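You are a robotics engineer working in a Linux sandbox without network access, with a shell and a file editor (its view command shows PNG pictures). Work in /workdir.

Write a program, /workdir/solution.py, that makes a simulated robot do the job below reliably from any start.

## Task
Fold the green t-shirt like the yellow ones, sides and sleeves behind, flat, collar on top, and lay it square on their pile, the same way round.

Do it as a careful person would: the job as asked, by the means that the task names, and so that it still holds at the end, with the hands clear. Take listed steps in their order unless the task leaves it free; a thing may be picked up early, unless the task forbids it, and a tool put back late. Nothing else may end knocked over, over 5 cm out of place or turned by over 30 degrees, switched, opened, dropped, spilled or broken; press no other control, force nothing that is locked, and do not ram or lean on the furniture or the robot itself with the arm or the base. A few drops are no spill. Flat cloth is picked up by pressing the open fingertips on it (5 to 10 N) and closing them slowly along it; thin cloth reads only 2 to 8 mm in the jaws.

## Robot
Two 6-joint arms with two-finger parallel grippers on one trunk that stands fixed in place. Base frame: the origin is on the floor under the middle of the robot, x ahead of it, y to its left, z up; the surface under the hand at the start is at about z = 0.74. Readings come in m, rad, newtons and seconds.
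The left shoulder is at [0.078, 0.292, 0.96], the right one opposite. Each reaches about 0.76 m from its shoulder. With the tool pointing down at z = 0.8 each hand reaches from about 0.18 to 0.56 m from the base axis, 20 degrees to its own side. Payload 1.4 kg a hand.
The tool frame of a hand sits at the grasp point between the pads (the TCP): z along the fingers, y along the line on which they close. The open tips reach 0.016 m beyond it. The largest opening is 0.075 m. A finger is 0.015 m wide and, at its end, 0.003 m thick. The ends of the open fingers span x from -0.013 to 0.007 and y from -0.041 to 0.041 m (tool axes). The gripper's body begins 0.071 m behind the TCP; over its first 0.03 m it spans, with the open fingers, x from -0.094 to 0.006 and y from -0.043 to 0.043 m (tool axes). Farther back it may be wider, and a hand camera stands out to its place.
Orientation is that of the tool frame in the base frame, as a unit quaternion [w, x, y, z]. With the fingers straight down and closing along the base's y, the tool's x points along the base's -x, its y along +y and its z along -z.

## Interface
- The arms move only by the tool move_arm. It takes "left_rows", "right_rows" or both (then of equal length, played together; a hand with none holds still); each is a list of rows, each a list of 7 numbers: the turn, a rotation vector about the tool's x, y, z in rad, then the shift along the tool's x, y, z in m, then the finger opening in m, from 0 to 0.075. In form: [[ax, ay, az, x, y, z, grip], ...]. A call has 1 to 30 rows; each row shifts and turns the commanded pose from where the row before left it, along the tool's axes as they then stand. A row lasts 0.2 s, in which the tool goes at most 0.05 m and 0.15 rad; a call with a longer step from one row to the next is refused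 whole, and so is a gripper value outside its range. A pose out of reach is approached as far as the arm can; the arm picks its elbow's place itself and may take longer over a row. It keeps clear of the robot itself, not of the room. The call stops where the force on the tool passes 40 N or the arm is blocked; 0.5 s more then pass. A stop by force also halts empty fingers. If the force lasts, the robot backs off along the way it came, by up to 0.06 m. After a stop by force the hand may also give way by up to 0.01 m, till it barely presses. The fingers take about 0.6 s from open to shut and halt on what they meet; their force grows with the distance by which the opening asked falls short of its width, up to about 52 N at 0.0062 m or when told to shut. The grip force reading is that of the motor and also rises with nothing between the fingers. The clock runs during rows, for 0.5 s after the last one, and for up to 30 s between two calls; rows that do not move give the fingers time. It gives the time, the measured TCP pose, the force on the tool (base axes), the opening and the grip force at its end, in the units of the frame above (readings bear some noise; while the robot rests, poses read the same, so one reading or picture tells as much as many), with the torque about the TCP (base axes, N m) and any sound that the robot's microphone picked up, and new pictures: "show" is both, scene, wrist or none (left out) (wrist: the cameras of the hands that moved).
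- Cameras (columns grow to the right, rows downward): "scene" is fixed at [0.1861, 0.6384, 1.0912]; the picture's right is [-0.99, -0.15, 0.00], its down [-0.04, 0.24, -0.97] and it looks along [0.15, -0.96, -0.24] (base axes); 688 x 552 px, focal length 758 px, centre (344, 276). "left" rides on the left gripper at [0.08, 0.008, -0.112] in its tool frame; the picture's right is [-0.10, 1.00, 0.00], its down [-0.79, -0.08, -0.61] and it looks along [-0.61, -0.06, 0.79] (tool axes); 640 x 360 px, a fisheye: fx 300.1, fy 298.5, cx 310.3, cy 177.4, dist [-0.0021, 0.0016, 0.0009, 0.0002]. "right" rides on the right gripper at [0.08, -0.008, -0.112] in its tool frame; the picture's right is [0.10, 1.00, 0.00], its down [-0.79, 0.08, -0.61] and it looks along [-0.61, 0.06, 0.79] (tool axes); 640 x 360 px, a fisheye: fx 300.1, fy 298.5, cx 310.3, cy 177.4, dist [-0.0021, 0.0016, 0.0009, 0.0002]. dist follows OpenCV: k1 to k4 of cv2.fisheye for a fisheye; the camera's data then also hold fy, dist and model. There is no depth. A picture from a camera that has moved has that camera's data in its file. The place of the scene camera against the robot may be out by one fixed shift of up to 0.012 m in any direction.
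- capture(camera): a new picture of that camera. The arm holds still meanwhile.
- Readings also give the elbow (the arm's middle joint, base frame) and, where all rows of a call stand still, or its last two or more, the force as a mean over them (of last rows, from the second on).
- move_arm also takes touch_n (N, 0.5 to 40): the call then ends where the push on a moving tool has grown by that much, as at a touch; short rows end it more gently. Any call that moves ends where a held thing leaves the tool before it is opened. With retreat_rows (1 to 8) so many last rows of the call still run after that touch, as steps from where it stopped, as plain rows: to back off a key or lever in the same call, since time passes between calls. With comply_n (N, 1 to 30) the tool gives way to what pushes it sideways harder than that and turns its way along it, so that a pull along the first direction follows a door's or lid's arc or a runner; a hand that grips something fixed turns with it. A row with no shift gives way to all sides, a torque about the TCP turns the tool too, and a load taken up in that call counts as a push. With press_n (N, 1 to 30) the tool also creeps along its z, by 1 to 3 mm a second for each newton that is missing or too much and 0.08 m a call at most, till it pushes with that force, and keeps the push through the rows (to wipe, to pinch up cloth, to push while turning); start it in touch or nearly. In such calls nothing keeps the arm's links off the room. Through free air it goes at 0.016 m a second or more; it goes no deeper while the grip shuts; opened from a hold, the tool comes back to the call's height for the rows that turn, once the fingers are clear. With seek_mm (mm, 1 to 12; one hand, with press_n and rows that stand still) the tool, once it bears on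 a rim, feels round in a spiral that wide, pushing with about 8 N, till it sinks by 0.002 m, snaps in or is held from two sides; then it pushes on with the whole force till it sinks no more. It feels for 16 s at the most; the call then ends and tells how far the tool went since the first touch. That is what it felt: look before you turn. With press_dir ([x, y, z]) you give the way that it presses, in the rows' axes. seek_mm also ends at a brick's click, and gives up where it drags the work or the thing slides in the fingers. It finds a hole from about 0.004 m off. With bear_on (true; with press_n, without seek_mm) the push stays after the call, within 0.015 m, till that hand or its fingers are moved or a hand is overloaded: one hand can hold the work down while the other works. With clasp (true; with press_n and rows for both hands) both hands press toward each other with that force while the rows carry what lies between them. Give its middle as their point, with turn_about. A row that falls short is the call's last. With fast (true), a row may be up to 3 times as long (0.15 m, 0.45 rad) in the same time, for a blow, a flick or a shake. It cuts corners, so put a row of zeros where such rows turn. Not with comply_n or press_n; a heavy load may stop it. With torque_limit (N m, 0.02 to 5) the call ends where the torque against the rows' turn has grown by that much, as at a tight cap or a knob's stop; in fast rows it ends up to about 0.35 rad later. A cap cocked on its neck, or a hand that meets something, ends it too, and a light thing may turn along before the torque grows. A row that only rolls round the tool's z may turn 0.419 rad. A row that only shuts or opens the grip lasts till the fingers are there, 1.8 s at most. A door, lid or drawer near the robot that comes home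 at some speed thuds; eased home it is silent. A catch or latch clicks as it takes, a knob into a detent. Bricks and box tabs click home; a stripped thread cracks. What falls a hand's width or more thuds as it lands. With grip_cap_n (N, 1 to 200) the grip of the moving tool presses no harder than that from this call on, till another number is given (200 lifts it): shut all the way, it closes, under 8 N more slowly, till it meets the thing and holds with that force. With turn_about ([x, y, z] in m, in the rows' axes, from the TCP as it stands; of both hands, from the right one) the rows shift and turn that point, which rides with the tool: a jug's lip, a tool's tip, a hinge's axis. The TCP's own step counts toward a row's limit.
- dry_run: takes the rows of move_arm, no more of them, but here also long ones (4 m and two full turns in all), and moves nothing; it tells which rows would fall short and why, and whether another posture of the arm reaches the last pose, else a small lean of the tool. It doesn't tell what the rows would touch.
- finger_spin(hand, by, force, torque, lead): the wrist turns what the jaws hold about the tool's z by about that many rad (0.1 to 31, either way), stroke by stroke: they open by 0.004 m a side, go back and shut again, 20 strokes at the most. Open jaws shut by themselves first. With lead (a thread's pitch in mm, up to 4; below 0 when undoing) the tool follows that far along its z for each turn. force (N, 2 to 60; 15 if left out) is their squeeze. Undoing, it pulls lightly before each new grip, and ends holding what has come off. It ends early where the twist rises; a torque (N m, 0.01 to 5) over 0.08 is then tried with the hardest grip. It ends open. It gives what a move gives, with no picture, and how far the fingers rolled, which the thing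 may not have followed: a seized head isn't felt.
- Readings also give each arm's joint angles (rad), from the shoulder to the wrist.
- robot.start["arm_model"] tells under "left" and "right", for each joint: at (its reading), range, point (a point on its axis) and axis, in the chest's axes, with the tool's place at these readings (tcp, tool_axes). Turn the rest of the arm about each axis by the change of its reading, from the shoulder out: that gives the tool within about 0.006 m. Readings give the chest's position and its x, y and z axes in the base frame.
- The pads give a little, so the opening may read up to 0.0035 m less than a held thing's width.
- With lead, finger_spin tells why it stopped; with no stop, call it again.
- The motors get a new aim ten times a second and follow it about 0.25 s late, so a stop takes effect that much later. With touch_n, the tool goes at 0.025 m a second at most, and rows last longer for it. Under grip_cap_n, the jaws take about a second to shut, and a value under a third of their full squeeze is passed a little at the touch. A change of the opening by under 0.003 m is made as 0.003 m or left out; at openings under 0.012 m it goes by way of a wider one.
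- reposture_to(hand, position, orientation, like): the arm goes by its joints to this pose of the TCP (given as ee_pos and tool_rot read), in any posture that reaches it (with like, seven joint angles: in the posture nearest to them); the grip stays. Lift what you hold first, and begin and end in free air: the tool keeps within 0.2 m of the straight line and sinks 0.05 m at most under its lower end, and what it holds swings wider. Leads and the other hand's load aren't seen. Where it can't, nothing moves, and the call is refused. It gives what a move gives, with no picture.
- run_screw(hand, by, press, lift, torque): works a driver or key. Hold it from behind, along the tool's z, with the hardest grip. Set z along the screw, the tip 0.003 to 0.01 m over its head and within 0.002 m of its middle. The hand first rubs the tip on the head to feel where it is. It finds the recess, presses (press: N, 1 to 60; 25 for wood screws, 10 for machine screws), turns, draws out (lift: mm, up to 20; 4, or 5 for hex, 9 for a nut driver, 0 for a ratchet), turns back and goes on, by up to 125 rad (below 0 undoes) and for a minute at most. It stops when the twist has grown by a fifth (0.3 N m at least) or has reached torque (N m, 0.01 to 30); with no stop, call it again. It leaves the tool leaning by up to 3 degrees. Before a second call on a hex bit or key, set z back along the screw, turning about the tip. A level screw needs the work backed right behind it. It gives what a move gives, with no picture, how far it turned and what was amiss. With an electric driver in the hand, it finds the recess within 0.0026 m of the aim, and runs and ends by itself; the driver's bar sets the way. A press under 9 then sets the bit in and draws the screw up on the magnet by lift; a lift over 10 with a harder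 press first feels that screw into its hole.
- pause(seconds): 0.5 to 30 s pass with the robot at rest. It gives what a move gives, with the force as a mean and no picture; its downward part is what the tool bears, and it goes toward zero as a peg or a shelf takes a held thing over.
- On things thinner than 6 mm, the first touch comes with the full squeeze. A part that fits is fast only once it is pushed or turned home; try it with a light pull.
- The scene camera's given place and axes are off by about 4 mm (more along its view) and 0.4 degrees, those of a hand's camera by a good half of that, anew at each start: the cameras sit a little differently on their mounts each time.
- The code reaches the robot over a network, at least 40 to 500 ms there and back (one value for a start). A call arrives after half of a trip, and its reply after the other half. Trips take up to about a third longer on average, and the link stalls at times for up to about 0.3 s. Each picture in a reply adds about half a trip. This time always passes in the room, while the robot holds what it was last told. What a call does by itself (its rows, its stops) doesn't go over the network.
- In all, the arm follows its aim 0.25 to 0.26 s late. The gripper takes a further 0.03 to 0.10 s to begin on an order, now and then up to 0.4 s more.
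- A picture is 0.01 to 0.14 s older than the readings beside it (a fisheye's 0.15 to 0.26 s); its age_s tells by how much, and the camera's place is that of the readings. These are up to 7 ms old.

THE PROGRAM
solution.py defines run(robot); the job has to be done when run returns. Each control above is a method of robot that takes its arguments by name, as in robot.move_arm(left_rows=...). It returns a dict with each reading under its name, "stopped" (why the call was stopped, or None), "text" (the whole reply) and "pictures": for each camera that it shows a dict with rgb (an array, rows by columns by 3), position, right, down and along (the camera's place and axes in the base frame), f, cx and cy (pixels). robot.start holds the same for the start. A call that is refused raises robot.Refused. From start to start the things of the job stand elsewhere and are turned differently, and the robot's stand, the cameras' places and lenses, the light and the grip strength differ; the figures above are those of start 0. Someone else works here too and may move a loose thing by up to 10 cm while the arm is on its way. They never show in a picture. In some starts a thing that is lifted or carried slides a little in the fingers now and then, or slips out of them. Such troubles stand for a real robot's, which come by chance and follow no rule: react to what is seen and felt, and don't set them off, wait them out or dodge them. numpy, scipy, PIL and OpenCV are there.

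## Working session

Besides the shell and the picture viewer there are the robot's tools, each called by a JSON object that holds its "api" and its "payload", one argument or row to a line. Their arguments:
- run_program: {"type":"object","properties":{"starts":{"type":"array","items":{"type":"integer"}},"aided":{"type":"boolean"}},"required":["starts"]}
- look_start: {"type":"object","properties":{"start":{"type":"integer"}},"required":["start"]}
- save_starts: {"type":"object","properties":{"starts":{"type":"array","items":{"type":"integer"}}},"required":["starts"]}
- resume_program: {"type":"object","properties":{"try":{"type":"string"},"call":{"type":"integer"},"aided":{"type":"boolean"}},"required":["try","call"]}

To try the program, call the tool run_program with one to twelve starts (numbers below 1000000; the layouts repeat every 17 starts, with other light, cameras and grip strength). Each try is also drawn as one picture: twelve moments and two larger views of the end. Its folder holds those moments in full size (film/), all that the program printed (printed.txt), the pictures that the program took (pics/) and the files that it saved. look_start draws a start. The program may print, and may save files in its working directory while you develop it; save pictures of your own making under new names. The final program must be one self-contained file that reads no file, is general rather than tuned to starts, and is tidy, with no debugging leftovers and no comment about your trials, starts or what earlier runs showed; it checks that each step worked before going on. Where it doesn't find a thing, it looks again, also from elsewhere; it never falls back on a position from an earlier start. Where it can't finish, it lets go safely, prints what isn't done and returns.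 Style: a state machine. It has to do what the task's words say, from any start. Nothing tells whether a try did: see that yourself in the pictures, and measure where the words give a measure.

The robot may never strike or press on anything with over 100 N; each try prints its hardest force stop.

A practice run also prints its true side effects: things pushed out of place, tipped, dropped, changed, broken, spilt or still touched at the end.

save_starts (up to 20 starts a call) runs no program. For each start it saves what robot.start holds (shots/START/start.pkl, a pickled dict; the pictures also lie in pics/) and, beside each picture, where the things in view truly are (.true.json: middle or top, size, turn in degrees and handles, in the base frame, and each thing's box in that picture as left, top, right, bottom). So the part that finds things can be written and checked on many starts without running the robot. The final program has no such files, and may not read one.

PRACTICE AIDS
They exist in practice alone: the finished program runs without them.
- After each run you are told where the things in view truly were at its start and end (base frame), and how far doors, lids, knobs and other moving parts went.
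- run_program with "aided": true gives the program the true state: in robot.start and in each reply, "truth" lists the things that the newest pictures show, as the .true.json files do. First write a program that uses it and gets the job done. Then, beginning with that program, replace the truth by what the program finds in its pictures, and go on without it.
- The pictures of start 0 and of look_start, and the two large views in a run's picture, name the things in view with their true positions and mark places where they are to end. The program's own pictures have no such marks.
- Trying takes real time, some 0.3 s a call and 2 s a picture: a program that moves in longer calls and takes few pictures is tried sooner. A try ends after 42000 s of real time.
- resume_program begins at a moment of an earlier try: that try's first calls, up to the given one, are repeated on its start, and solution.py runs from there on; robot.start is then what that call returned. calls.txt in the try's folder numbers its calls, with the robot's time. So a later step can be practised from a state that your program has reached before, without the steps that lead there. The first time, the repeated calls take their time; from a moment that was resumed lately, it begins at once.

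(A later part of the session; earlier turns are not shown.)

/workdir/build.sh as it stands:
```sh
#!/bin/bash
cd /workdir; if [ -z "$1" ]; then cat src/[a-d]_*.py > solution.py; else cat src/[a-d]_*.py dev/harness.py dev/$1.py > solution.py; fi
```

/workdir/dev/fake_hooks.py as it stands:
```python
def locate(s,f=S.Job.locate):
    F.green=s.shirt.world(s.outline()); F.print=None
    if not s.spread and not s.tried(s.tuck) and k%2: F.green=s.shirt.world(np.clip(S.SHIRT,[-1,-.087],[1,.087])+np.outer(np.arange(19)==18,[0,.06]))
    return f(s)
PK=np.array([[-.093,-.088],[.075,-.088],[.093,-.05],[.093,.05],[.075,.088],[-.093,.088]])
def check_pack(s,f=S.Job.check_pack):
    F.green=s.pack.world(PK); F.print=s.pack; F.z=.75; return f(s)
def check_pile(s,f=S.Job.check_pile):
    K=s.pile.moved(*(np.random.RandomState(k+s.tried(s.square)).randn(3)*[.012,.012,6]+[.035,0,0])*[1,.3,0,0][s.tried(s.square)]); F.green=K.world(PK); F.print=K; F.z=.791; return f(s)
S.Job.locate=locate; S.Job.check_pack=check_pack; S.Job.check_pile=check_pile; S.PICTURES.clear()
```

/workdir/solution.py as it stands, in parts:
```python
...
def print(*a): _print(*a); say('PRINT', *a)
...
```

```bash
cd /workdir && cat src/b_camera.py
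```

```text
# ------------------------------------------------------------------ pictures

# Half the outline of the spread shirt: (along the shirt from its hem, across from its middle).
HALF_SHIRT = np.array([[0, .1505], [.2305, .150], [.217, .188], [.298, .2365], [.306, .2305], [.3485, .1523],
                       [.3854, .064], [.396, .05], [.3845, .027]])
SHIRT = np.vstack([HALF_SHIRT * [1, -1], [[.382, 0]], HALF_SHIRT[::-1]])
CLOTH = TABLE + 0.002
# The same for a folded shirt of the pile, from its middle.
HALF_FOLDED = np.array([[-.097, .02], [-.093, .055], [-.082, .08], [.06, .086], [.074, .075], [.08, .06], [.091, .047]])
FOLDED = np.vstack([HALF_FOLDED * [1, -1], [[.085, 0]], HALF_FOLDED[::-1]])


class Spot:
    """A place and heading (degrees) on the table, with axes u ahead and v to the left."""

    def __init__(self, x, y, heading):
        self.origin, self.heading = np.array([x, y], float), float(heading)
        self.axes = turn([0, 0, np.radians(heading)])[:2, :2]

    def world(self, points):
        return self.origin + np.asarray(points) @ self.axes.T

    def local(self, points):
        return (np.asarray(points)[..., :2] - self.origin) @ self.axes

    def moved(self, u, v, heading=0):
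        return Spot(*self.world([u, v]), self.heading + heading)

    def shift(self, u, v, up):
        return np.r_[self.axes @ [u, v], up]

    def pose(self, u, v, height, heading=0, tilt=0, lean=0):
        return np.r_[self.world([u, v]), TABLE + height, self.heading + heading, tilt, lean]


class Pile(Spot):
    """The pile of folded shirts, with u toward the collar."""

    length, width, height = 0.199, 0.18, 0.041

    def distance(self, points):
        beyond = np.concatenate([abs(self.local(points)) - [self.length / 2, self.width / 2],
                                 points[..., 2:] - TABLE - self.height], -1)
        return np.linalg.norm(np.maximum(beyond, 0), axis=-1) + np.minimum(beyond.max(-1), 0)


PILE_TOP = TABLE + Pile.height
PILE_RIM = PILE_TOP - 0.01


def outside(points, polygon):
    """Signed distances of points from an anticlockwise polygon."""
    sides = np.roll(polygon, -1, 0) - polygon
    offsets = points[:, None] - polygon
    offsets = offsets - np.clip((offsets * sides).sum(-1) / (sides ** 2).sum(-1), 0, 1)[..., None] * sides
    nearest = (offsets ** 2).sum(-1).argmin(1)
    offsets, sides = offsets[np.arange(len(points)), nearest], sides[nearest]
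    return np.linalg.norm(offsets, axis=1) * np.sign(offsets[:, 0] * sides[:, 1] - offsets[:, 1] * sides[:, 0])


def balanced(rgb, clear):
    """The smoothed picture with the camera's colour cast taken out, as judged by the light grey table."""
    rgb = cv2.GaussianBlur(rgb.astype(np.float32), (0, 0), 0.9)
    colours = rgb[clear]
    table = np.median(colours[colours[:, 2] >= np.percentile(colours[:, 2], 75)], axis=0) + 1
    return rgb * np.clip(table[1] / table * [1.05, 1, 0.91], 0.87, 1.13).astype(np.float32)


def cleaned(mask):
    return cv2.morphologyEx(mask.astype(np.uint8), cv2.MORPH_OPEN, np.ones((3, 3), np.uint8))


def grown(mask, pixels, border=0):
    return cv2.dilate(mask.astype(np.uint8), np.ones((2 * pixels + 1,) * 2, np.uint8), borderValue=border) > 0


def touching(mask, other):
    """The patches of mask that reach into other."""
    _, labels = cv2.connectedComponents(mask.astype(np.uint8))
    return mask & np.isin(labels, labels[mask & other])


def blobs(score, low, high):
    """The patches where score is over low and on average over high."""
    _, labels = cv2.connectedComponents(cleaned(score > low))
    sizes = np.bincount(labels.ravel())
    return ((sizes > 150) & (np.bincount(labels.ravel(), score.ravel()) > high * sizes))[labels] & (labels > 0)


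def rim(mask, hue, clear):
    """The clear pixels on the rim of mask, each moved to where the hue has half faded."""
    contours, _ = cv2.findContours(mask.astype(np.uint8), cv2.RETR_EXTERNAL, cv2.CHAIN_APPROX_NONE)
    pixels = np.vstack([np.zeros((0, 2), int)] + [contour[::3, 0] for contour in contours])
    pixels = pixels[clear[pixels[:, 1], pixels[:, 0]]]
    if not len(pixels):
        return pixels.astype(float)
    slope = np.stack(np.gradient(cv2.GaussianBlur(mask.astype(np.float32), (0, 0), 2))[::-1], -1)
    outward = -slope[pixels[:, 1], pixels[:, 0]]
    outward /= np.linalg.norm(outward, axis=1, keepdims=True) + 1e-9
    steps = np.arange(-4, 4.01, 0.25)
    line = (pixels[:, None] + outward[:, None] * steps[:, None]).astype(np.float32)
    profile = cv2.remap(hue, line[..., 0], line[..., 1], cv2.INTER_LINEAR)
    inside = (profile > (profile[:, :1] + profile[:, -1:]) / 2).sum(1)
    return pixels + outward * (steps[0] + 0.25 * inside - 0.125)[:, None]


class View:
    """A picture of a hand's camera."""

    FINGER = np.array([[.007, 0, .016], [.007, .003, .016], [-.06, 0, -.06], [.006, .031, -.058], [.006, .02, -.1]])

    def __init__(self, body, hand, picture):
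        self.hand, self.arm, self.picture = hand, body.arms[hand], picture
        self.place, self.frame = body.reading(hand)
        axes = Rotation.from_matrix(np.array([picture["right"], picture["down"], picture["along"]]).T).as_matrix()
        self.mount = (picture["position"] - self.place) @ self.frame, self.frame.T @ axes
        self.focus = np.array([picture["f"], picture.get("fy", picture["f"])])
        self.centre = np.array([picture["cx"], picture["cy"]])
        self.clear = ~grown(self.hidden(body.reply[hand + "_gripper_width"]), 5, border=1)
        red, green, blue = cv2.split(balanced(picture["rgb"], self.clear))
        self.masks = {"green": blobs(np.minimum(green - red, green - blue) / (green + 8), 0.11, 0.15),
                      "yellow": blobs((np.minimum(red, green) - blue) / (green + 8), 0.3, 0.41)}
        covered = grown(self.masks["green"], 5)
        rims = {"green": rim(self.masks["green"], 2 * green - red - blue, self.clear),
                "yellow": rim(self.masks["yellow"], green - blue, self.clear & ~covered),
                "under green": rim(touching(self.masks["yellow"], covered), green - blue, self.clear & ~covered)}
        self.rims = {name: self.rays(pixels) for name, pixels in rims.items()}
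        self.bright = red > 0.45 * np.percentile(red, 95)
        self.masks["table"] = covered | self.bright & (red - blue < 0.27 * green)

    def hidden(self, opening):
        """The pixels that show the hand itself or lie outside the lens."""
        rows, columns = self.picture["rgb"].shape[:2]
        mask = np.ones((rows, columns), np.uint8)
        cv2.circle(mask, self.centre.astype(int).tolist(), int(1.04 * self.focus[0]), 0, -1)
        mask[int(0.73 * rows):] = 1
        place, frame = self.arm.as_true(self.place, self.frame)
        for side in (1, -1):
            corners = self.pixels(place + ((self.FINGER + [0, opening / 2, 0]) * [1, side, 1]) @ frame.T)
            cv2.fillConvexPoly(mask, cv2.convexHull(corners.astype(np.int32)), 1)
        return mask

    def bend(self, angle):
        return np.polyval([*self.picture["dist"][::-1], 1], angle ** 2)

    def rays(self, pixels):
        flat = (pixels - self.centre) / self.focus
        radius = np.linalg.norm(flat, axis=1) + 1e-9
        angle = radius / self.bend(radius / self.bend(radius))
        return np.c_[flat * (np.sin(angle) / radius)[:, None], np.cos(angle)]

    def camera(self, error=None):
        place, frame = self.arm.as_true(self.place, self.frame, error)
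        return place + frame @ self.mount[0], frame @ self.mount[1]

    def ground(self, rays, z, error=None):
        """Where rays meet the level z."""
        place, axes = self.camera(error)
        rays = rays @ axes.T
        return place + rays * ((z - place[2]) / np.minimum(rays[:, 2], -0.02))[:, None]

    def pixels(self, points):
        place, axes = self.camera()
        seen = (points - place) @ axes
        radius = np.linalg.norm(seen[..., :2], axis=-1) + 1e-9
        angle = np.arctan2(radius, seen[..., 2])
        return self.centre + self.focus * seen[..., :2] * (angle * self.bend(angle) / radius)[..., None]

    def sample(self, mask, flat, z):
        """The mask at the places flat on the level z."""
        pixels = self.pixels(np.concatenate([flat, flat[..., :1] * 0 + z], -1)).astype(np.float32)
        return cv2.remap(mask.astype(np.uint8), pixels[..., 0], pixels[..., 1], cv2.INTER_NEAREST) > 0

    def rim_near(self, colour, z, spot, outline):
        """Every other ray to the rim of this colour near an outline that lies at spot on the level z."""
        rays = self.rims[colour][::2]
        return rays[abs(outside(spot.local(self.ground(rays, z)), outline)) < 0.06]

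    def misfit(self, rays, z, spot, outline, error=None):
        """By about how many pixels rays miss an outline that lies at spot on the level z."""
        points, (place, _) = self.ground(rays, z, error), self.camera(error)
        reach = np.linalg.norm(points - place, axis=1)
        return outside(spot.local(points), outline) * self.focus[0] * np.sqrt((place[2] - z) / reach ** 3)


def search(views, colour, z, outline, headings=range(-180, 180, 6)):
    """The rough place of an outline of this colour on the table, and the share of it that is seen filled."""
    cell = 0.008
    flat = np.dstack(np.mgrid[-0.1:1.0:cell, -0.9:0.7:cell])
    votes, counts = 0, 0
    for view in views:
        mask = view.masks[colour]
        weight = np.linalg.norm(np.dstack([flat, flat[..., 0] * 0 + z]) - view.camera()[0], axis=-1) ** -3
        yes, no = view.sample(mask, flat, z), view.sample(view.bright & ~mask, flat, z)
        votes, counts = votes + weight * yes - weight * no, counts + weight * (yes | no)
    evidence, found = (votes / (counts + 1)).astype(np.float32), []
    middle = (outline.min(0) + outline.max(0)) / 2
    half = int(np.linalg.norm(outline - middle, axis=1).max() / cell) + 1
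    for heading in headings:
        corners = Spot(0, 0, heading).world(outline - middle)[:, ::-1] / cell + half
        stencil = cv2.fillPoly(np.zeros((2 * half + 1,) * 2, np.float32), [np.round(corners).astype(np.int32)], 1)
        scores = cv2.filter2D(evidence, -1, stencil / stencil.sum())
        best = np.unravel_index(scores.argmax(), scores.shape)
        found.append((Spot(*flat[best], heading).moved(*-middle), scores[best]))
    return max(found, key=lambda item: item[1])


def settle(misfits, stiffness, scales=(12, 4, 1.5)):
    """Least squares, ever less tolerant of outliers; springs of this stiffness hold the unknowns at zero."""
    def residuals(x, scale):
        misses = misfits(x) / scale
        return np.r_[scale * np.sign(misses) * np.sqrt(np.log1p(misses ** 2)), stiffness * x]

    x = np.zeros(len(stiffness))
    for scale in scales:
        x = least_squares(residuals, x, args=[scale], max_nfev=12, ftol=1e-3).x
    return x


def find_shirt(views):
    """The spread shirt's place. Its outline also tells the errors of the wrists, which are set here."""
    rough, score = search(views, "green", CLOTH, SHIRT)
    rims = [(view, view.rim_near("green", CLOTH, rough, SHIRT)) for view in views]
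    if score < 0.5 or {view.hand for view, rays in rims if len(rays) > 10} != set(HANDS):
        return None

    def unpack(x):
        return rough.moved(*x[:3] * [0.02, 0.02, 4]), dict(zip(HANDS, 0.05 * x[3:].reshape(2, 3)))

    def misfits(x):
        spot, errors = unpack(x)
        return np.concatenate([view.misfit(rays, CLOTH, spot, SHIRT, errors[view.hand]) for view, rays in rims])

    x = settle(misfits, [0] * 3 + [4] * 6)
    if np.median(abs(misfits(x))) > 3.5:
        return None
    spot, errors = unpack(x)
    for view in views:
        view.arm.error = errors[view.hand]
    return spot


def find_table_edge(views):
    """How far ahead of the robot the table begins."""
    flat = np.dstack(np.mgrid[0.18:0.32:0.002, -0.15:0.2:0.005])
    table = sum(view.sample(view.clear & view.masks["table"], flat, TABLE).sum(1) for view in views)
    other = sum(view.sample(view.clear & ~view.masks["table"], flat, TABLE).sum(1) for view in views)
    return flat[np.cumsum(other - table).argmax(), 0, 0]


def find_pile(views):
    """The pile's place. Its outline and its print, which lies toward the fold, tell where the collar is."""
    rough, score = search(views, "yellow", PILE_RIM, FOLDED)
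    rims = [(view, view.rim_near("yellow", PILE_RIM, rough, FOLDED)) for view in views]
    if score < 0.4 or sum(len(rays) for _, rays in rims) < 20:
        return None
    fits = []
    for quarter in range(4):
        def place(x):
            return rough.moved(*x[:3] * [0.01, 0.01, 4] + [0, 0, 90 * quarter])

        def misfits(x):
            outline = FOLDED * (1 + 0.03 * x[3:])
            return np.concatenate([view.misfit(rays, PILE_RIM, place(x), outline) for view, rays in rims])

        x = settle(misfits, [0, 0, 0, 1, 1], (12, 4))
        patch = place(x).world(np.dstack(np.mgrid[-.085:-.02:.004, -.035:.035:.004]))
        printed = np.mean([view.sample(view.bright & ~view.masks["yellow"], patch, PILE_TOP) for view in views])
        fits.append((np.minimum(abs(misfits(x)), 6).mean() - 10 * printed, place(x)))
    spot = min(fits, key=lambda fit: fit[0])[1]
    return Pile(*spot.origin, wrapped(spot.heading))


def follow_pile(views, pile):
    """The covered pile, moved as little as takes in all the yellow that shows beside the green."""
    points = np.vstack([view.ground(view.rims["under green"], PILE_RIM) for view in views])
    points = points[pile.distance(points) < 0.15]

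    def place(x):
        return pile.moved(*x * [0.01, 0.01, 2])

    spot = place(settle(lambda x: np.maximum(outside(place(x).local(points), FOLDED) - 0.006, 0) / 0.002, [2] * 3))
    return Pile(*spot.origin, spot.heading)


def find_pack(views, expected, z):
    """The rectangle round the folded shirt: its middle, headed about as expected, and its size."""
    cell = 0.002
    flat = expected.world(np.dstack(np.mgrid[-0.3:0.3:cell, -0.3:0.3:cell]))
    green = np.array([view.sample(view.masks["green"], flat, z) for view in views])
    other = np.array([view.sample(view.clear & ~view.masks["green"], flat, z) for view in views])
    contours = cv2.findContours(cleaned(green.any(0) & ~other.any(0)), cv2.RETR_EXTERNAL, cv2.CHAIN_APPROX_SIMPLE)[0]
    contours = [contour for contour in contours if cv2.contourArea(contour) * cell ** 2 > 0.01]
    if not contours:
        return None, None
    columns, rows = cv2.convexHull(max(contours, key=cv2.contourArea))[:, 0].T
    hull = flat[rows, columns]
    sides = (hull - np.roll(hull, 1, 0)) @ expected.axes @ [1, 1j]
    spot = expected.moved(0, 0, np.angle((sides ** 4 / abs(sides) ** 2.7).sum(), deg=True) / 4)
    local = spot.local(hull)
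    return spot.moved(*(local.min(0) + local.max(0)) / 2), np.ptp(local, axis=0) + cell


def rim_points(views, z):
    return np.vstack([view.ground(view.rims["green"], z) for view in views])[:, :2]


def onto_rim(points, spot, window=0.012, reach=0.025, share=50):
    """spot moved along its u onto the rim that runs across it within reach; None if none is seen."""
    local = spot.local(points)
    near = (abs(local) < [reach, window]).all(1)
    return spot.moved(np.percentile(local[near, 0], share), 0) if near.sum() >= 3 else None


def onto_fold(points, spot):
    """The same for the shirt's fold, whose rim is notched by the print."""
    return onto_rim(points, spot, 0.045, share=85)


def onto_shoulder(points, spot, side):
    """The same for a shoulder, at the place where the finger behind the rim stands just within the folded side."""
    finger = spot.moved(-0.033, 0, 75 * side)
    edge = onto_rim(points, finger, 0.008, 0.04, 75)
    if edge:
        spot = spot.moved(0, side * min(finger.local(edge.origin)[0] - 0.0135, 0.006))
    return onto_rim(points, spot, share=85)


def onto_corner(points, spot, window=0.035, reach=0.03):
    """spot moved onto the corner of the rim that points along its u; None if none is seen."""
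    local = spot.local(points)
    local = local[(abs(local) < [reach, window]).all(1)]
    if len(local) < 6:
        return None
    tip = np.sort(local[:, 0])[-2]
    return spot.moved(tip, np.median(local[local[:, 0] > tip - 0.01, 1]))


def fit_part(points, spot, outline, about, radius):
    """spot moved so that the part of the outline round the point about lies on the rim."""
    for scale in (radius / 8, 0.006, 0.003):
        pivot = spot.moved(*about)
        near = points[np.linalg.norm(points - pivot.origin, axis=1) < radius + 2 * scale]
        if len(near) < 12:
            return spot

        def place(x):
            return pivot.moved(*x * [0.01, 0.01, 5]).moved(*-np.array(about))

        spot = place(settle(lambda x: outside(place(x).local(near), outline) / scale, [0.005 / scale] * 3, [1]))
    return spot
```

```bash
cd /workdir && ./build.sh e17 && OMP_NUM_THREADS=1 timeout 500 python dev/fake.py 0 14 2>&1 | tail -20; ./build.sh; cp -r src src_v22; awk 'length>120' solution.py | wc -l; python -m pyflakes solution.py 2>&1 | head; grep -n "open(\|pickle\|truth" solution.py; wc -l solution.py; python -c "
L=[0,3,7,8,11,13,14,10,16,5,2,14]
print([17*(684+i)+l for i,l in enumerate(L)])"
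```

```text
Done: the folded shirt lies square on the pile. It measures 17.8 by 18.8 cm; its edges are up to 0.6 cm off the pile's.
0 0 t=155 cpu=13 {} ['PRINT Done: the folded shirt l'] 
Done: the folded shirt lies square on the pile. It measures 17.9 by 18.9 cm; its edges are up to 1.4 cm off the pile's.
14 14 t=139 cpu=13 {'tow': 0.691} ['PRINT Done: the folded shirt l'] 
0
python3.13: No module named pyflakes
1254 solution.py
[11628, 11648, 11669, 11687, 11707, 11726, 11744, 11757, 11780, 11786, 11800, 11829]
```

{"api": "run_program", "payload": {
  "starts": [11628,11648,11669,11687,11707,11726,11744,11757,11780,11786,11800,11829]
}}

```text
start 11628: the program ran to its end; ended at 160 s after 82 calls; force stops 0; side effects: none; picture: runs/039_start11628/film.png
truly, at the start (base frame, m): green t-shirt middle [0.392, 0.003, 0.742], its own corners (two of the hem, then the upper outer ends) [[0.2, -0.163, 0.742], [0.175, 0.137, 0.742], [0.474, 0.241, 0.743], [0.511, -0.218, 0.743]], the middle of its top edge [0.571, 0.018, 0.742], 100% lying open; folded yellow t-shirt middle [0.371, -0.377, 0.77], turned -84.0 degrees; folded yellow t-shirt middle [0.377, -0.369, 0.75], turned -87.0 degrees
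truly, at the end (base frame, m): green t-shirt middle [0.367, -0.368, 0.793], its own corners (two of the hem, then the upper outer ends) [[0.433, -0.337, 0.789], [0.444, -0.366, 0.791], [0.367, -0.34, 0.793], [0.388, -0.399, 0.794]], the middle of its top edge [0.474, -0.373, 0.778], 28% lying open; folded yellow t-shirt middle [0.371, -0.377, 0.77], turned -84.0 degrees; folded yellow t-shirt middle [0.377, -0.369, 0.75], turned -87.0 degrees
Done: the folded shirt lies square on the pile. It measures 17.4 by 19.1 cm; its edges are up to 1.3 cm off the pile's.

start 11648: the program ran to its end; ended at 161 s after 82 calls; force stops 0; side effects: none; picture: runs/039_start11648/film.png
truly, at the start (base frame, m): green t-shirt middle [0.45, 0.024, 0.742], its own corners (two of the hem, then the upper outer ends) [[0.278, -0.163, 0.742], [0.22, 0.132, 0.742], [0.504, 0.27, 0.743], [0.593, -0.182, 0.743]], the middle of its top edge [0.626, 0.059, 0.742], 100% lying open
truly, at the end (base frame, m): green t-shirt middle [0.489, -0.435, 0.793], its own corners (two of the hem, then the upper outer ends) [[0.563, -0.386, 0.789], [0.569, -0.431, 0.789], [0.514, -0.446, 0.79], [0.528, -0.465, 0.795]], the middle of its top edge [0.583, -0.417, 0.784], 28% lying open; folded yellow t-shirt middle [0.494, -0.439, 0.77], turned -79.0 degrees; folded yellow t-shirt middle [0.498, -0.429, 0.75], turned -82.0 degrees
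Done: the folded shirt lies square on the pile. It measures 17.4 by 19.0 cm; its edges are up to 0.8 cm off the pile's.

start 11669: the program ran to its end; ended at 174 s after 98 calls; force stops 0; side effects: none; picture: runs/039_start11669/film.png
truly, at the start (base frame, m): green t-shirt middle [0.439, 0.062, 0.742], its own corners (two of the hem, then the upper outer ends) [[0.318, -0.161, 0.742], [0.19, 0.111, 0.742], [0.433, 0.313, 0.743], [0.629, -0.104, 0.743]], the middle of its top edge [0.602, 0.138, 0.742], 100% lying open; folded yellow t-shirt middle [0.379, -0.352, 0.77], turned -63.0 degrees; folded yellow t-shirt middle [0.381, -0.344, 0.75], turned -65.0 degrees
truly, at the end (base frame, m): green t-shirt middle [0.37, -0.347, 0.794], its own corners (two of the hem, then the upper outer ends) [[0.441, -0.303, 0.79], [0.448, -0.329, 0.794], [0.387, -0.345, 0.786], [0.404, -0.367, 0.795]], the middle of its top edge [0.459, -0.305, 0.784], 27% lying open; folded yellow t-shirt middle [0.379, -0.352, 0.77], turned -63.0 degrees; folded yellow t-shirt middle [0.381, -0.344, 0.75], turned -65.0 degrees
Done: the folded shirt lies square on the pile. It measures 16.8 by 19.0 cm; its edges are up to 1.5 cm off the pile's.

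start 11687: the program ran to its end; ended at 184 s after 94 calls; force stops 0; side effects: none; picture: runs/039_start11687/film.png
truly, at the start (base frame, m): green t-shirt middle [0.491, -0.088, 0.742], its own corners (two of the hem, then the upper outer ends) [[0.313, -0.271, 0.742], [0.264, 0.026, 0.743], [0.552, 0.156, 0.743], [0.628, -0.299, 0.743]], the middle of its top edge [0.668, -0.058, 0.742], 100% lying open; folded yellow t-shirt middle [0.373, -0.429, 0.77], turned -98.0 degrees; folded yellow t-shirt middle [0.377, -0.425, 0.75], turned -101.0 degrees
truly, at the end (base frame, m): green t-shirt middle [0.356, -0.421, 0.795], its own corners (two of the hem, then the upper outer ends) [[0.432, -0.429, 0.79], [0.43, -0.453, 0.79], [0.387, -0.418, 0.788], [0.336, -0.394, 0.788]], the middle of its top edge [0.453, -0.44, 0.783], 29% lying open; folded yellow t-shirt middle [0.373, -0.429, 0.77], turned -98.0 degrees; folded yellow t-shirt middle [0.377, -0.425, 0.75], turned -101.0 degrees
Done: the folded shirt lies square on the pile. It measures 19.6 by 18.8 cm; its edges are up to 1.5 cm off the pile's.

start 11707: the program ran to its end; ended at 153 s after 82 calls; force stops 0; side effects: none; picture: runs/039_start11707/film.png
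truly, at the start (base frame, m): green t-shirt middle [0.474, -0.097, 0.742], its own corners (two of the hem, then the upper outer ends) [[0.296, -0.279, 0.742], [0.247, 0.018, 0.742], [0.536, 0.146, 0.743], [0.611, -0.308, 0.743]], the middle of its top edge [0.651, -0.068, 0.742], 100% lying open; folded yellow t-shirt middle [0.362, -0.458, 0.77], turned -125.0 degrees; folded yellow t-shirt middle [0.363, -0.454, 0.75], turned -128.0 degrees
truly, at the end (base frame, m): green t-shirt middle [0.361, -0.449, 0.793], its own corners (two of the hem, then the upper outer ends) [[0.434, -0.478, 0.79], [0.421, -0.495, 0.79], [0.376, -0.446, 0.788], [0.36, -0.483, 0.794]], the middle of its top edge [0.447, -0.492, 0.782], 28% lying open; folded yellow t-shirt middle [0.362, -0.458, 0.77], turned -125.0 degrees; folded yellow t-shirt middle [0.363, -0.454, 0.75], turned -128.0 degrees
Done: the folded shirt lies square on the pile. It measures 18.0 by 18.9 cm; its edges are up to 1.6 cm off the pile's.

start 11726: the program ran to its end; ended at 146 s after 82 calls; force stops 0; side effects: none; picture: runs/039_start11726/film.png
truly, at the start (base frame, m): green t-shirt middle [0.501, -0.027, 0.742], its own corners (two of the hem, then the upper outer ends) [[0.343, -0.227, 0.742], [0.263, 0.064, 0.742], [0.536, 0.222, 0.743], [0.66, -0.222, 0.743]], the middle of its top edge [0.674, 0.021, 0.742], 100% lying open; folded yellow t-shirt middle [0.437, -0.449, 0.77], turned -77.0 degrees; folded yellow t-shirt middle [0.441, -0.439, 0.75], turned -79.0 degrees
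truly, at the end (base frame, m): green t-shirt middle [0.428, -0.451, 0.794], its own corners (two of the hem, then the upper outer ends) [[0.495, -0.423, 0.79], [0.493, -0.451, 0.789], [0.422, -0.434, 0.788], [0.429, -0.474, 0.794]], the middle of its top edge [0.532, -0.424, 0.782], 29% lying open; folded yellow t-shirt middle [0.437, -0.449, 0.77], turned -77.0 degrees; folded yellow t-shirt middle [0.441, -0.439, 0.75], turned -79.0 degrees
Done: the folded shirt lies square on the pile. It measures 18.0 by 19.8 cm; its edges are up to 1.1 cm off the pile's.

start 11744: the program ran to its end; ended at 166 s after 88 calls; force stops 0; side effects: none; picture: runs/039_start11744/film.png
truly, at the start (base frame, m): green t-shirt middle [0.423, 0.011, 0.742], its own corners (two of the hem, then the upper outer ends) [[0.19, -0.091, 0.742], [0.256, 0.203, 0.742], [0.572, 0.214, 0.743], [0.471, -0.236, 0.743]], the middle of its top edge [0.598, -0.028, 0.742], 100% lying open; folded yellow t-shirt middle [0.488, -0.454, 0.77], turned -114.0 degrees; folded yellow t-shirt middle [0.49, -0.452, 0.75], turned -116.0 degrees
truly, at the end (base frame, m): green t-shirt middle [0.472, -0.448, 0.795], its own corners (two of the hem, then the upper outer ends) [[0.56, -0.463, 0.79], [0.547, -0.485, 0.79], [0.469, -0.465, 0.797], [0.471, -0.508, 0.809]], the middle of its top edge [0.561, -0.477, 0.791], 24% lying open; folded yellow t-shirt middle [0.488, -0.454, 0.77], turned -114.0 degrees; folded yellow t-shirt middle [0.49, -0.452, 0.75], turned -116.0 degrees
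Done: the folded shirt lies square on the pile. It measures 15.9 by 18.9 cm; its edges are up to 1.8 cm off the pile's.

start 11757: the program ran to its end; ended at 165 s after 82 calls; force stops 0; side effects: none; picture: runs/039_start11757/film.png
truly, at the start (base frame, m): green t-shirt middle [0.559, 0.112, 0.742], its own corners (two of the hem, then the upper outer ends) [[0.447, -0.116, 0.742], [0.308, 0.152, 0.743], [0.543, 0.363, 0.743], [0.755, -0.045, 0.743]], the middle of its top edge [0.719, 0.195, 0.742], 100% lying open; folded yellow t-shirt middle [0.418, -0.289, 0.77], turned -110.0 degrees; folded yellow t-shirt middle [0.421, -0.287, 0.75], turned -113.0 degrees
truly, at the end (base frame, m): green t-shirt middle [0.415, -0.287, 0.793], its own corners (two of the hem, then the upper outer ends) [[0.49, -0.294, 0.789], [0.478, -0.335, 0.79], [0.434, -0.245, 0.791], [0.451, -0.34, 0.795]], the middle of its top edge [0.506, -0.32, 0.782], 27% lying open; folded yellow t-shirt middle [0.418, -0.289, 0.77], turned -110.0 degrees; folded yellow t-shirt middle [0.421, -0.287, 0.75], turned -113.0 degrees
Done: the folded shirt lies square on the pile. It measures 17.2 by 19.6 cm; its edges are up to 0.7 cm off the pile's.

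start 11780: the program ran to its end; ended at 160 s after 82 calls; force stops 0; side effects: none; picture: runs/039_start11780/film.png
truly, at the start (base frame, m): green t-shirt middle [0.512, -0.011, 0.742], its own corners (two of the hem, then the upper outer ends) [[0.324, -0.182, 0.742], [0.292, 0.118, 0.742], [0.588, 0.229, 0.743], [0.636, -0.229, 0.743]], the middle of its top edge [0.691, 0.008, 0.742], 100% lying open; folded yellow t-shirt middle [0.476, -0.484, 0.77], turned -94.0 degrees; folded yellow t-shirt middle [0.481, -0.48, 0.75], turned -97.0 degrees
truly, at the end (base frame, m): green t-shirt middle [0.469, -0.476, 0.793], its own corners (two of the hem, then the upper outer ends) [[0.554, -0.459, 0.79], [0.551, -0.486, 0.789], [0.469, -0.445, 0.79], [0.493, -0.523, 0.8]], the middle of its top edge [0.565, -0.472, 0.786], 25% lying open; folded yellow t-shirt middle [0.476, -0.484, 0.77], turned -94.0 degrees; folded yellow t-shirt middle [0.481, -0.48, 0.75], turned -97.0 degrees
Done: the folded shirt lies square on the pile. It measures 16.5 by 19.0 cm; its edges are up to 1.9 cm off the pile's.

start 11786: the program ran to its end; ended at 158 s after 82 calls; force stops 0; side effects: none; picture: runs/039_start11786/film.png
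truly, at the start (base frame, m): green t-shirt middle [0.466, -0.083, 0.742], its own corners (two of the hem, then the upper outer ends) [[0.275, -0.25, 0.742], [0.248, 0.05, 0.743], [0.546, 0.156, 0.743], [0.587, -0.303, 0.743]], the middle of its top edge [0.645, -0.067, 0.742], 100% lying open; folded yellow t-shirt middle [0.414, -0.454, 0.77], turned -63.0 degrees; folded yellow t-shirt middle [0.415, -0.445, 0.75], turned -66.0 degrees
truly, at the end (base frame, m): green t-shirt middle [0.402, -0.448, 0.792], its own corners (two of the hem, then the upper outer ends) [[0.454, -0.375, 0.791], [0.482, -0.432, 0.793], [0.394, -0.412, 0.789], [0.435, -0.474, 0.797]], the middle of its top edge [0.49, -0.406, 0.783], 28% lying open; folded yellow t-shirt middle [0.409, -0.459, 0.77], turned -65.0 degrees; folded yellow t-shirt middle [0.415, -0.445, 0.75], turned -66.0 degrees
Done: the folded shirt lies square on the pile. It measures 17.5 by 18.8 cm; its edges are up to 1.7 cm off the pile's.

start 11800: the program ran to its end; ended at 140 s after 74 calls; force stops 0; side effects: none; picture: runs/039_start11800/film.png
truly, at the start (base frame, m): green t-shirt middle [0.443, 0.014, 0.742], its own corners (two of the hem, then the upper outer ends) [[0.256, -0.159, 0.742], [0.222, 0.14, 0.743], [0.518, 0.254, 0.743], [0.569, -0.204, 0.743]], the middle of its top edge [0.622, 0.034, 0.742], 100% lying open; folded yellow t-shirt middle [0.356, -0.458, 0.77], turned -82.0 degrees; folded yellow t-shirt middle [0.361, -0.449, 0.75], turned -85.0 degrees
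truly, at the end (base frame, m): green t-shirt middle [0.346, -0.457, 0.793], its own corners (two of the hem, then the upper outer ends) [[0.422, -0.429, 0.79], [0.426, -0.457, 0.791], [0.377, -0.446, 0.785], [0.365, -0.507, 0.797]], the middle of its top edge [0.442, -0.455, 0.782], 26% lying open; folded yellow t-shirt middle [0.356, -0.458, 0.77], turned -82.0 degrees; folded yellow t-shirt middle [0.361, -0.449, 0.75], turned -85.0 degrees
Done: the folded shirt lies square on the pile. It measures 17.0 by 19.1 cm; its edges are up to 2.1 cm off the pile's.

start 11829: the program ran to its end; ended at 159 s after 88 calls; force stops 0; side effects: none; picture: runs/039_start11829/film.png
truly, at the start (base frame, m): green t-shirt middle [0.423, 0.011, 0.742], its own corners (two of the hem, then the upper outer ends) [[0.19, -0.091, 0.742], [0.256, 0.203, 0.742], [0.572, 0.214, 0.743], [0.471, -0.236, 0.743]], the middle of its top edge [0.598, -0.028, 0.742], 100% lying open; folded yellow t-shirt middle [0.488, -0.454, 0.77], turned -114.0 degrees; folded yellow t-shirt middle [0.49, -0.452, 0.75], turned -116.0 degrees
truly, at the end (base frame, m): green t-shirt middle [0.478, -0.444, 0.793], its own corners (two of the hem, then the upper outer ends) [[0.558, -0.445, 0.79], [0.538, -0.484, 0.79], [0.485, -0.445, 0.785], [0.494, -0.496, 0.795]], the middle of its top edge [0.573, -0.483, 0.783], 28% lying open; folded yellow t-shirt middle [0.488, -0.454, 0.77], turned -114.0 degrees; folded yellow t-shirt middle [0.49, -0.452, 0.75], turned -116.0 degrees
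Done: the folded shirt lies square on the pile. It measures 17.6 by 20.6 cm; its edges are up to 1.5 cm off the pile's.
```

```bash
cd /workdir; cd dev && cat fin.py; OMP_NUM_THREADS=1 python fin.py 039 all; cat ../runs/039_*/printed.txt
```

```text
# usage: fin.py RUN starts|all [index of picture from the end] : final wrist pictures, cropped round the green shirt
import sys,glob,re,os,cv2,numpy as np
from PIL import Image,ImageDraw
no=lambda r:int(re.findall(r'start(\d+)',r)[0]); ims=[]; N=int(os.environ.get('N',330))
for r in sorted(glob.glob(f'/workdir/runs/{sys.argv[1]}_*'),key=no):
    if sys.argv[2]!='all' and str(no(r)) not in sys.argv[2].split(','): continue
    P=sorted(glob.glob(r+'/pics/*_right.png'))
    for i in map(int,sys.argv[3:] or [-2,-1]):
        im=Image.open(P[i]).convert('RGB'); a=np.array(im).astype(float); g=(np.minimum(a[...,1]-a[...,0],a[...,1]-a[...,2])/(a[...,1]+8)>.14).astype(np.uint8)
        n,lab,st,c=cv2.connectedComponentsWithStats(cv2.morphologyEx(g,cv2.MORPH_OPEN,np.ones((3,3)))); x,y,w,h=st[1+st[1:,4].argmax(),:4] if n>1 else (0,0,640,360); s=max(w,h)*.68
        im=im.crop((int(x+w/2-s),int(y+h/2-s),int(x+w/2+s),int(y+h/2+s))).resize((N,N),Image.LANCZOS).point(lambda v:int(255*(v/255)**.75))
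        d=ImageDraw.Draw(im); d.rectangle((0,0,100,11),fill='black'); d.text((2,0),f'{no(r)} {P[i][-13:-10]}',fill='white'); ims.append(im)
C=int(os.environ.get('C',6)); M=Image.new('RGB',(N*C,N*(-(-len(ims)//C))))
for i,im in enumerate(ims): M.paste(im,(N*(i%C),N*(i//C)))
M.save('/workdir/dev/'+os.environ.get('O','v')+'.png')
Done: the folded shirt lies square on the pile. It measures 17.4 by 19.1 cm; its edges are up to 1.3 cm off the pile's.
Done: the folded shirt lies square on the pile. It measures 17.4 by 19.0 cm; its edges are up to 0.8 cm off the pile's.
Done: the folded shirt lies square on the pile. It measures 16.8 by 19.0 cm; its edges are up to 1.5 cm off the pile's.
Done: the folded shirt lies square on the pile. It measures 19.6 by 18.8 cm; its edges are up to 1.5 cm off the pile's.
Done: the folded shirt lies square on the pile. It measures 18.0 by 18.9 cm; its edges are up to 1.6 cm off the pile's.
Done: the folded shirt lies square on the pile. It measures 18.0 by 19.8 cm; its edges are up to 1.1 cm off the pile's.
Done: the folded shirt lies square on the pile. It measures 15.9 by 18.9 cm; its edges are up to 1.8 cm off the pile's.
Done: the folded shirt lies square on the pile. It measures 17.2 by 19.6 cm; its edges are up to 0.7 cm off the pile's.
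Done: the folded shirt lies square on the pile. It measures 16.5 by 19.0 cm; its edges are up to 1.9 cm off the pile's.
Done: the folded shirt lies square on the pile. It measures 17.5 by 18.8 cm; its edges are up to 1.7 cm off the pile's.
Done: the folded shirt lies square on the pile. It measures 17.0 by 19.1 cm; its edges are up to 2.1 cm off the pile's.
Done: the folded shirt lies square on the pile. It measures 17.6 by 20.6 cm; its edges are up to 1.5 cm off the pile's.
```

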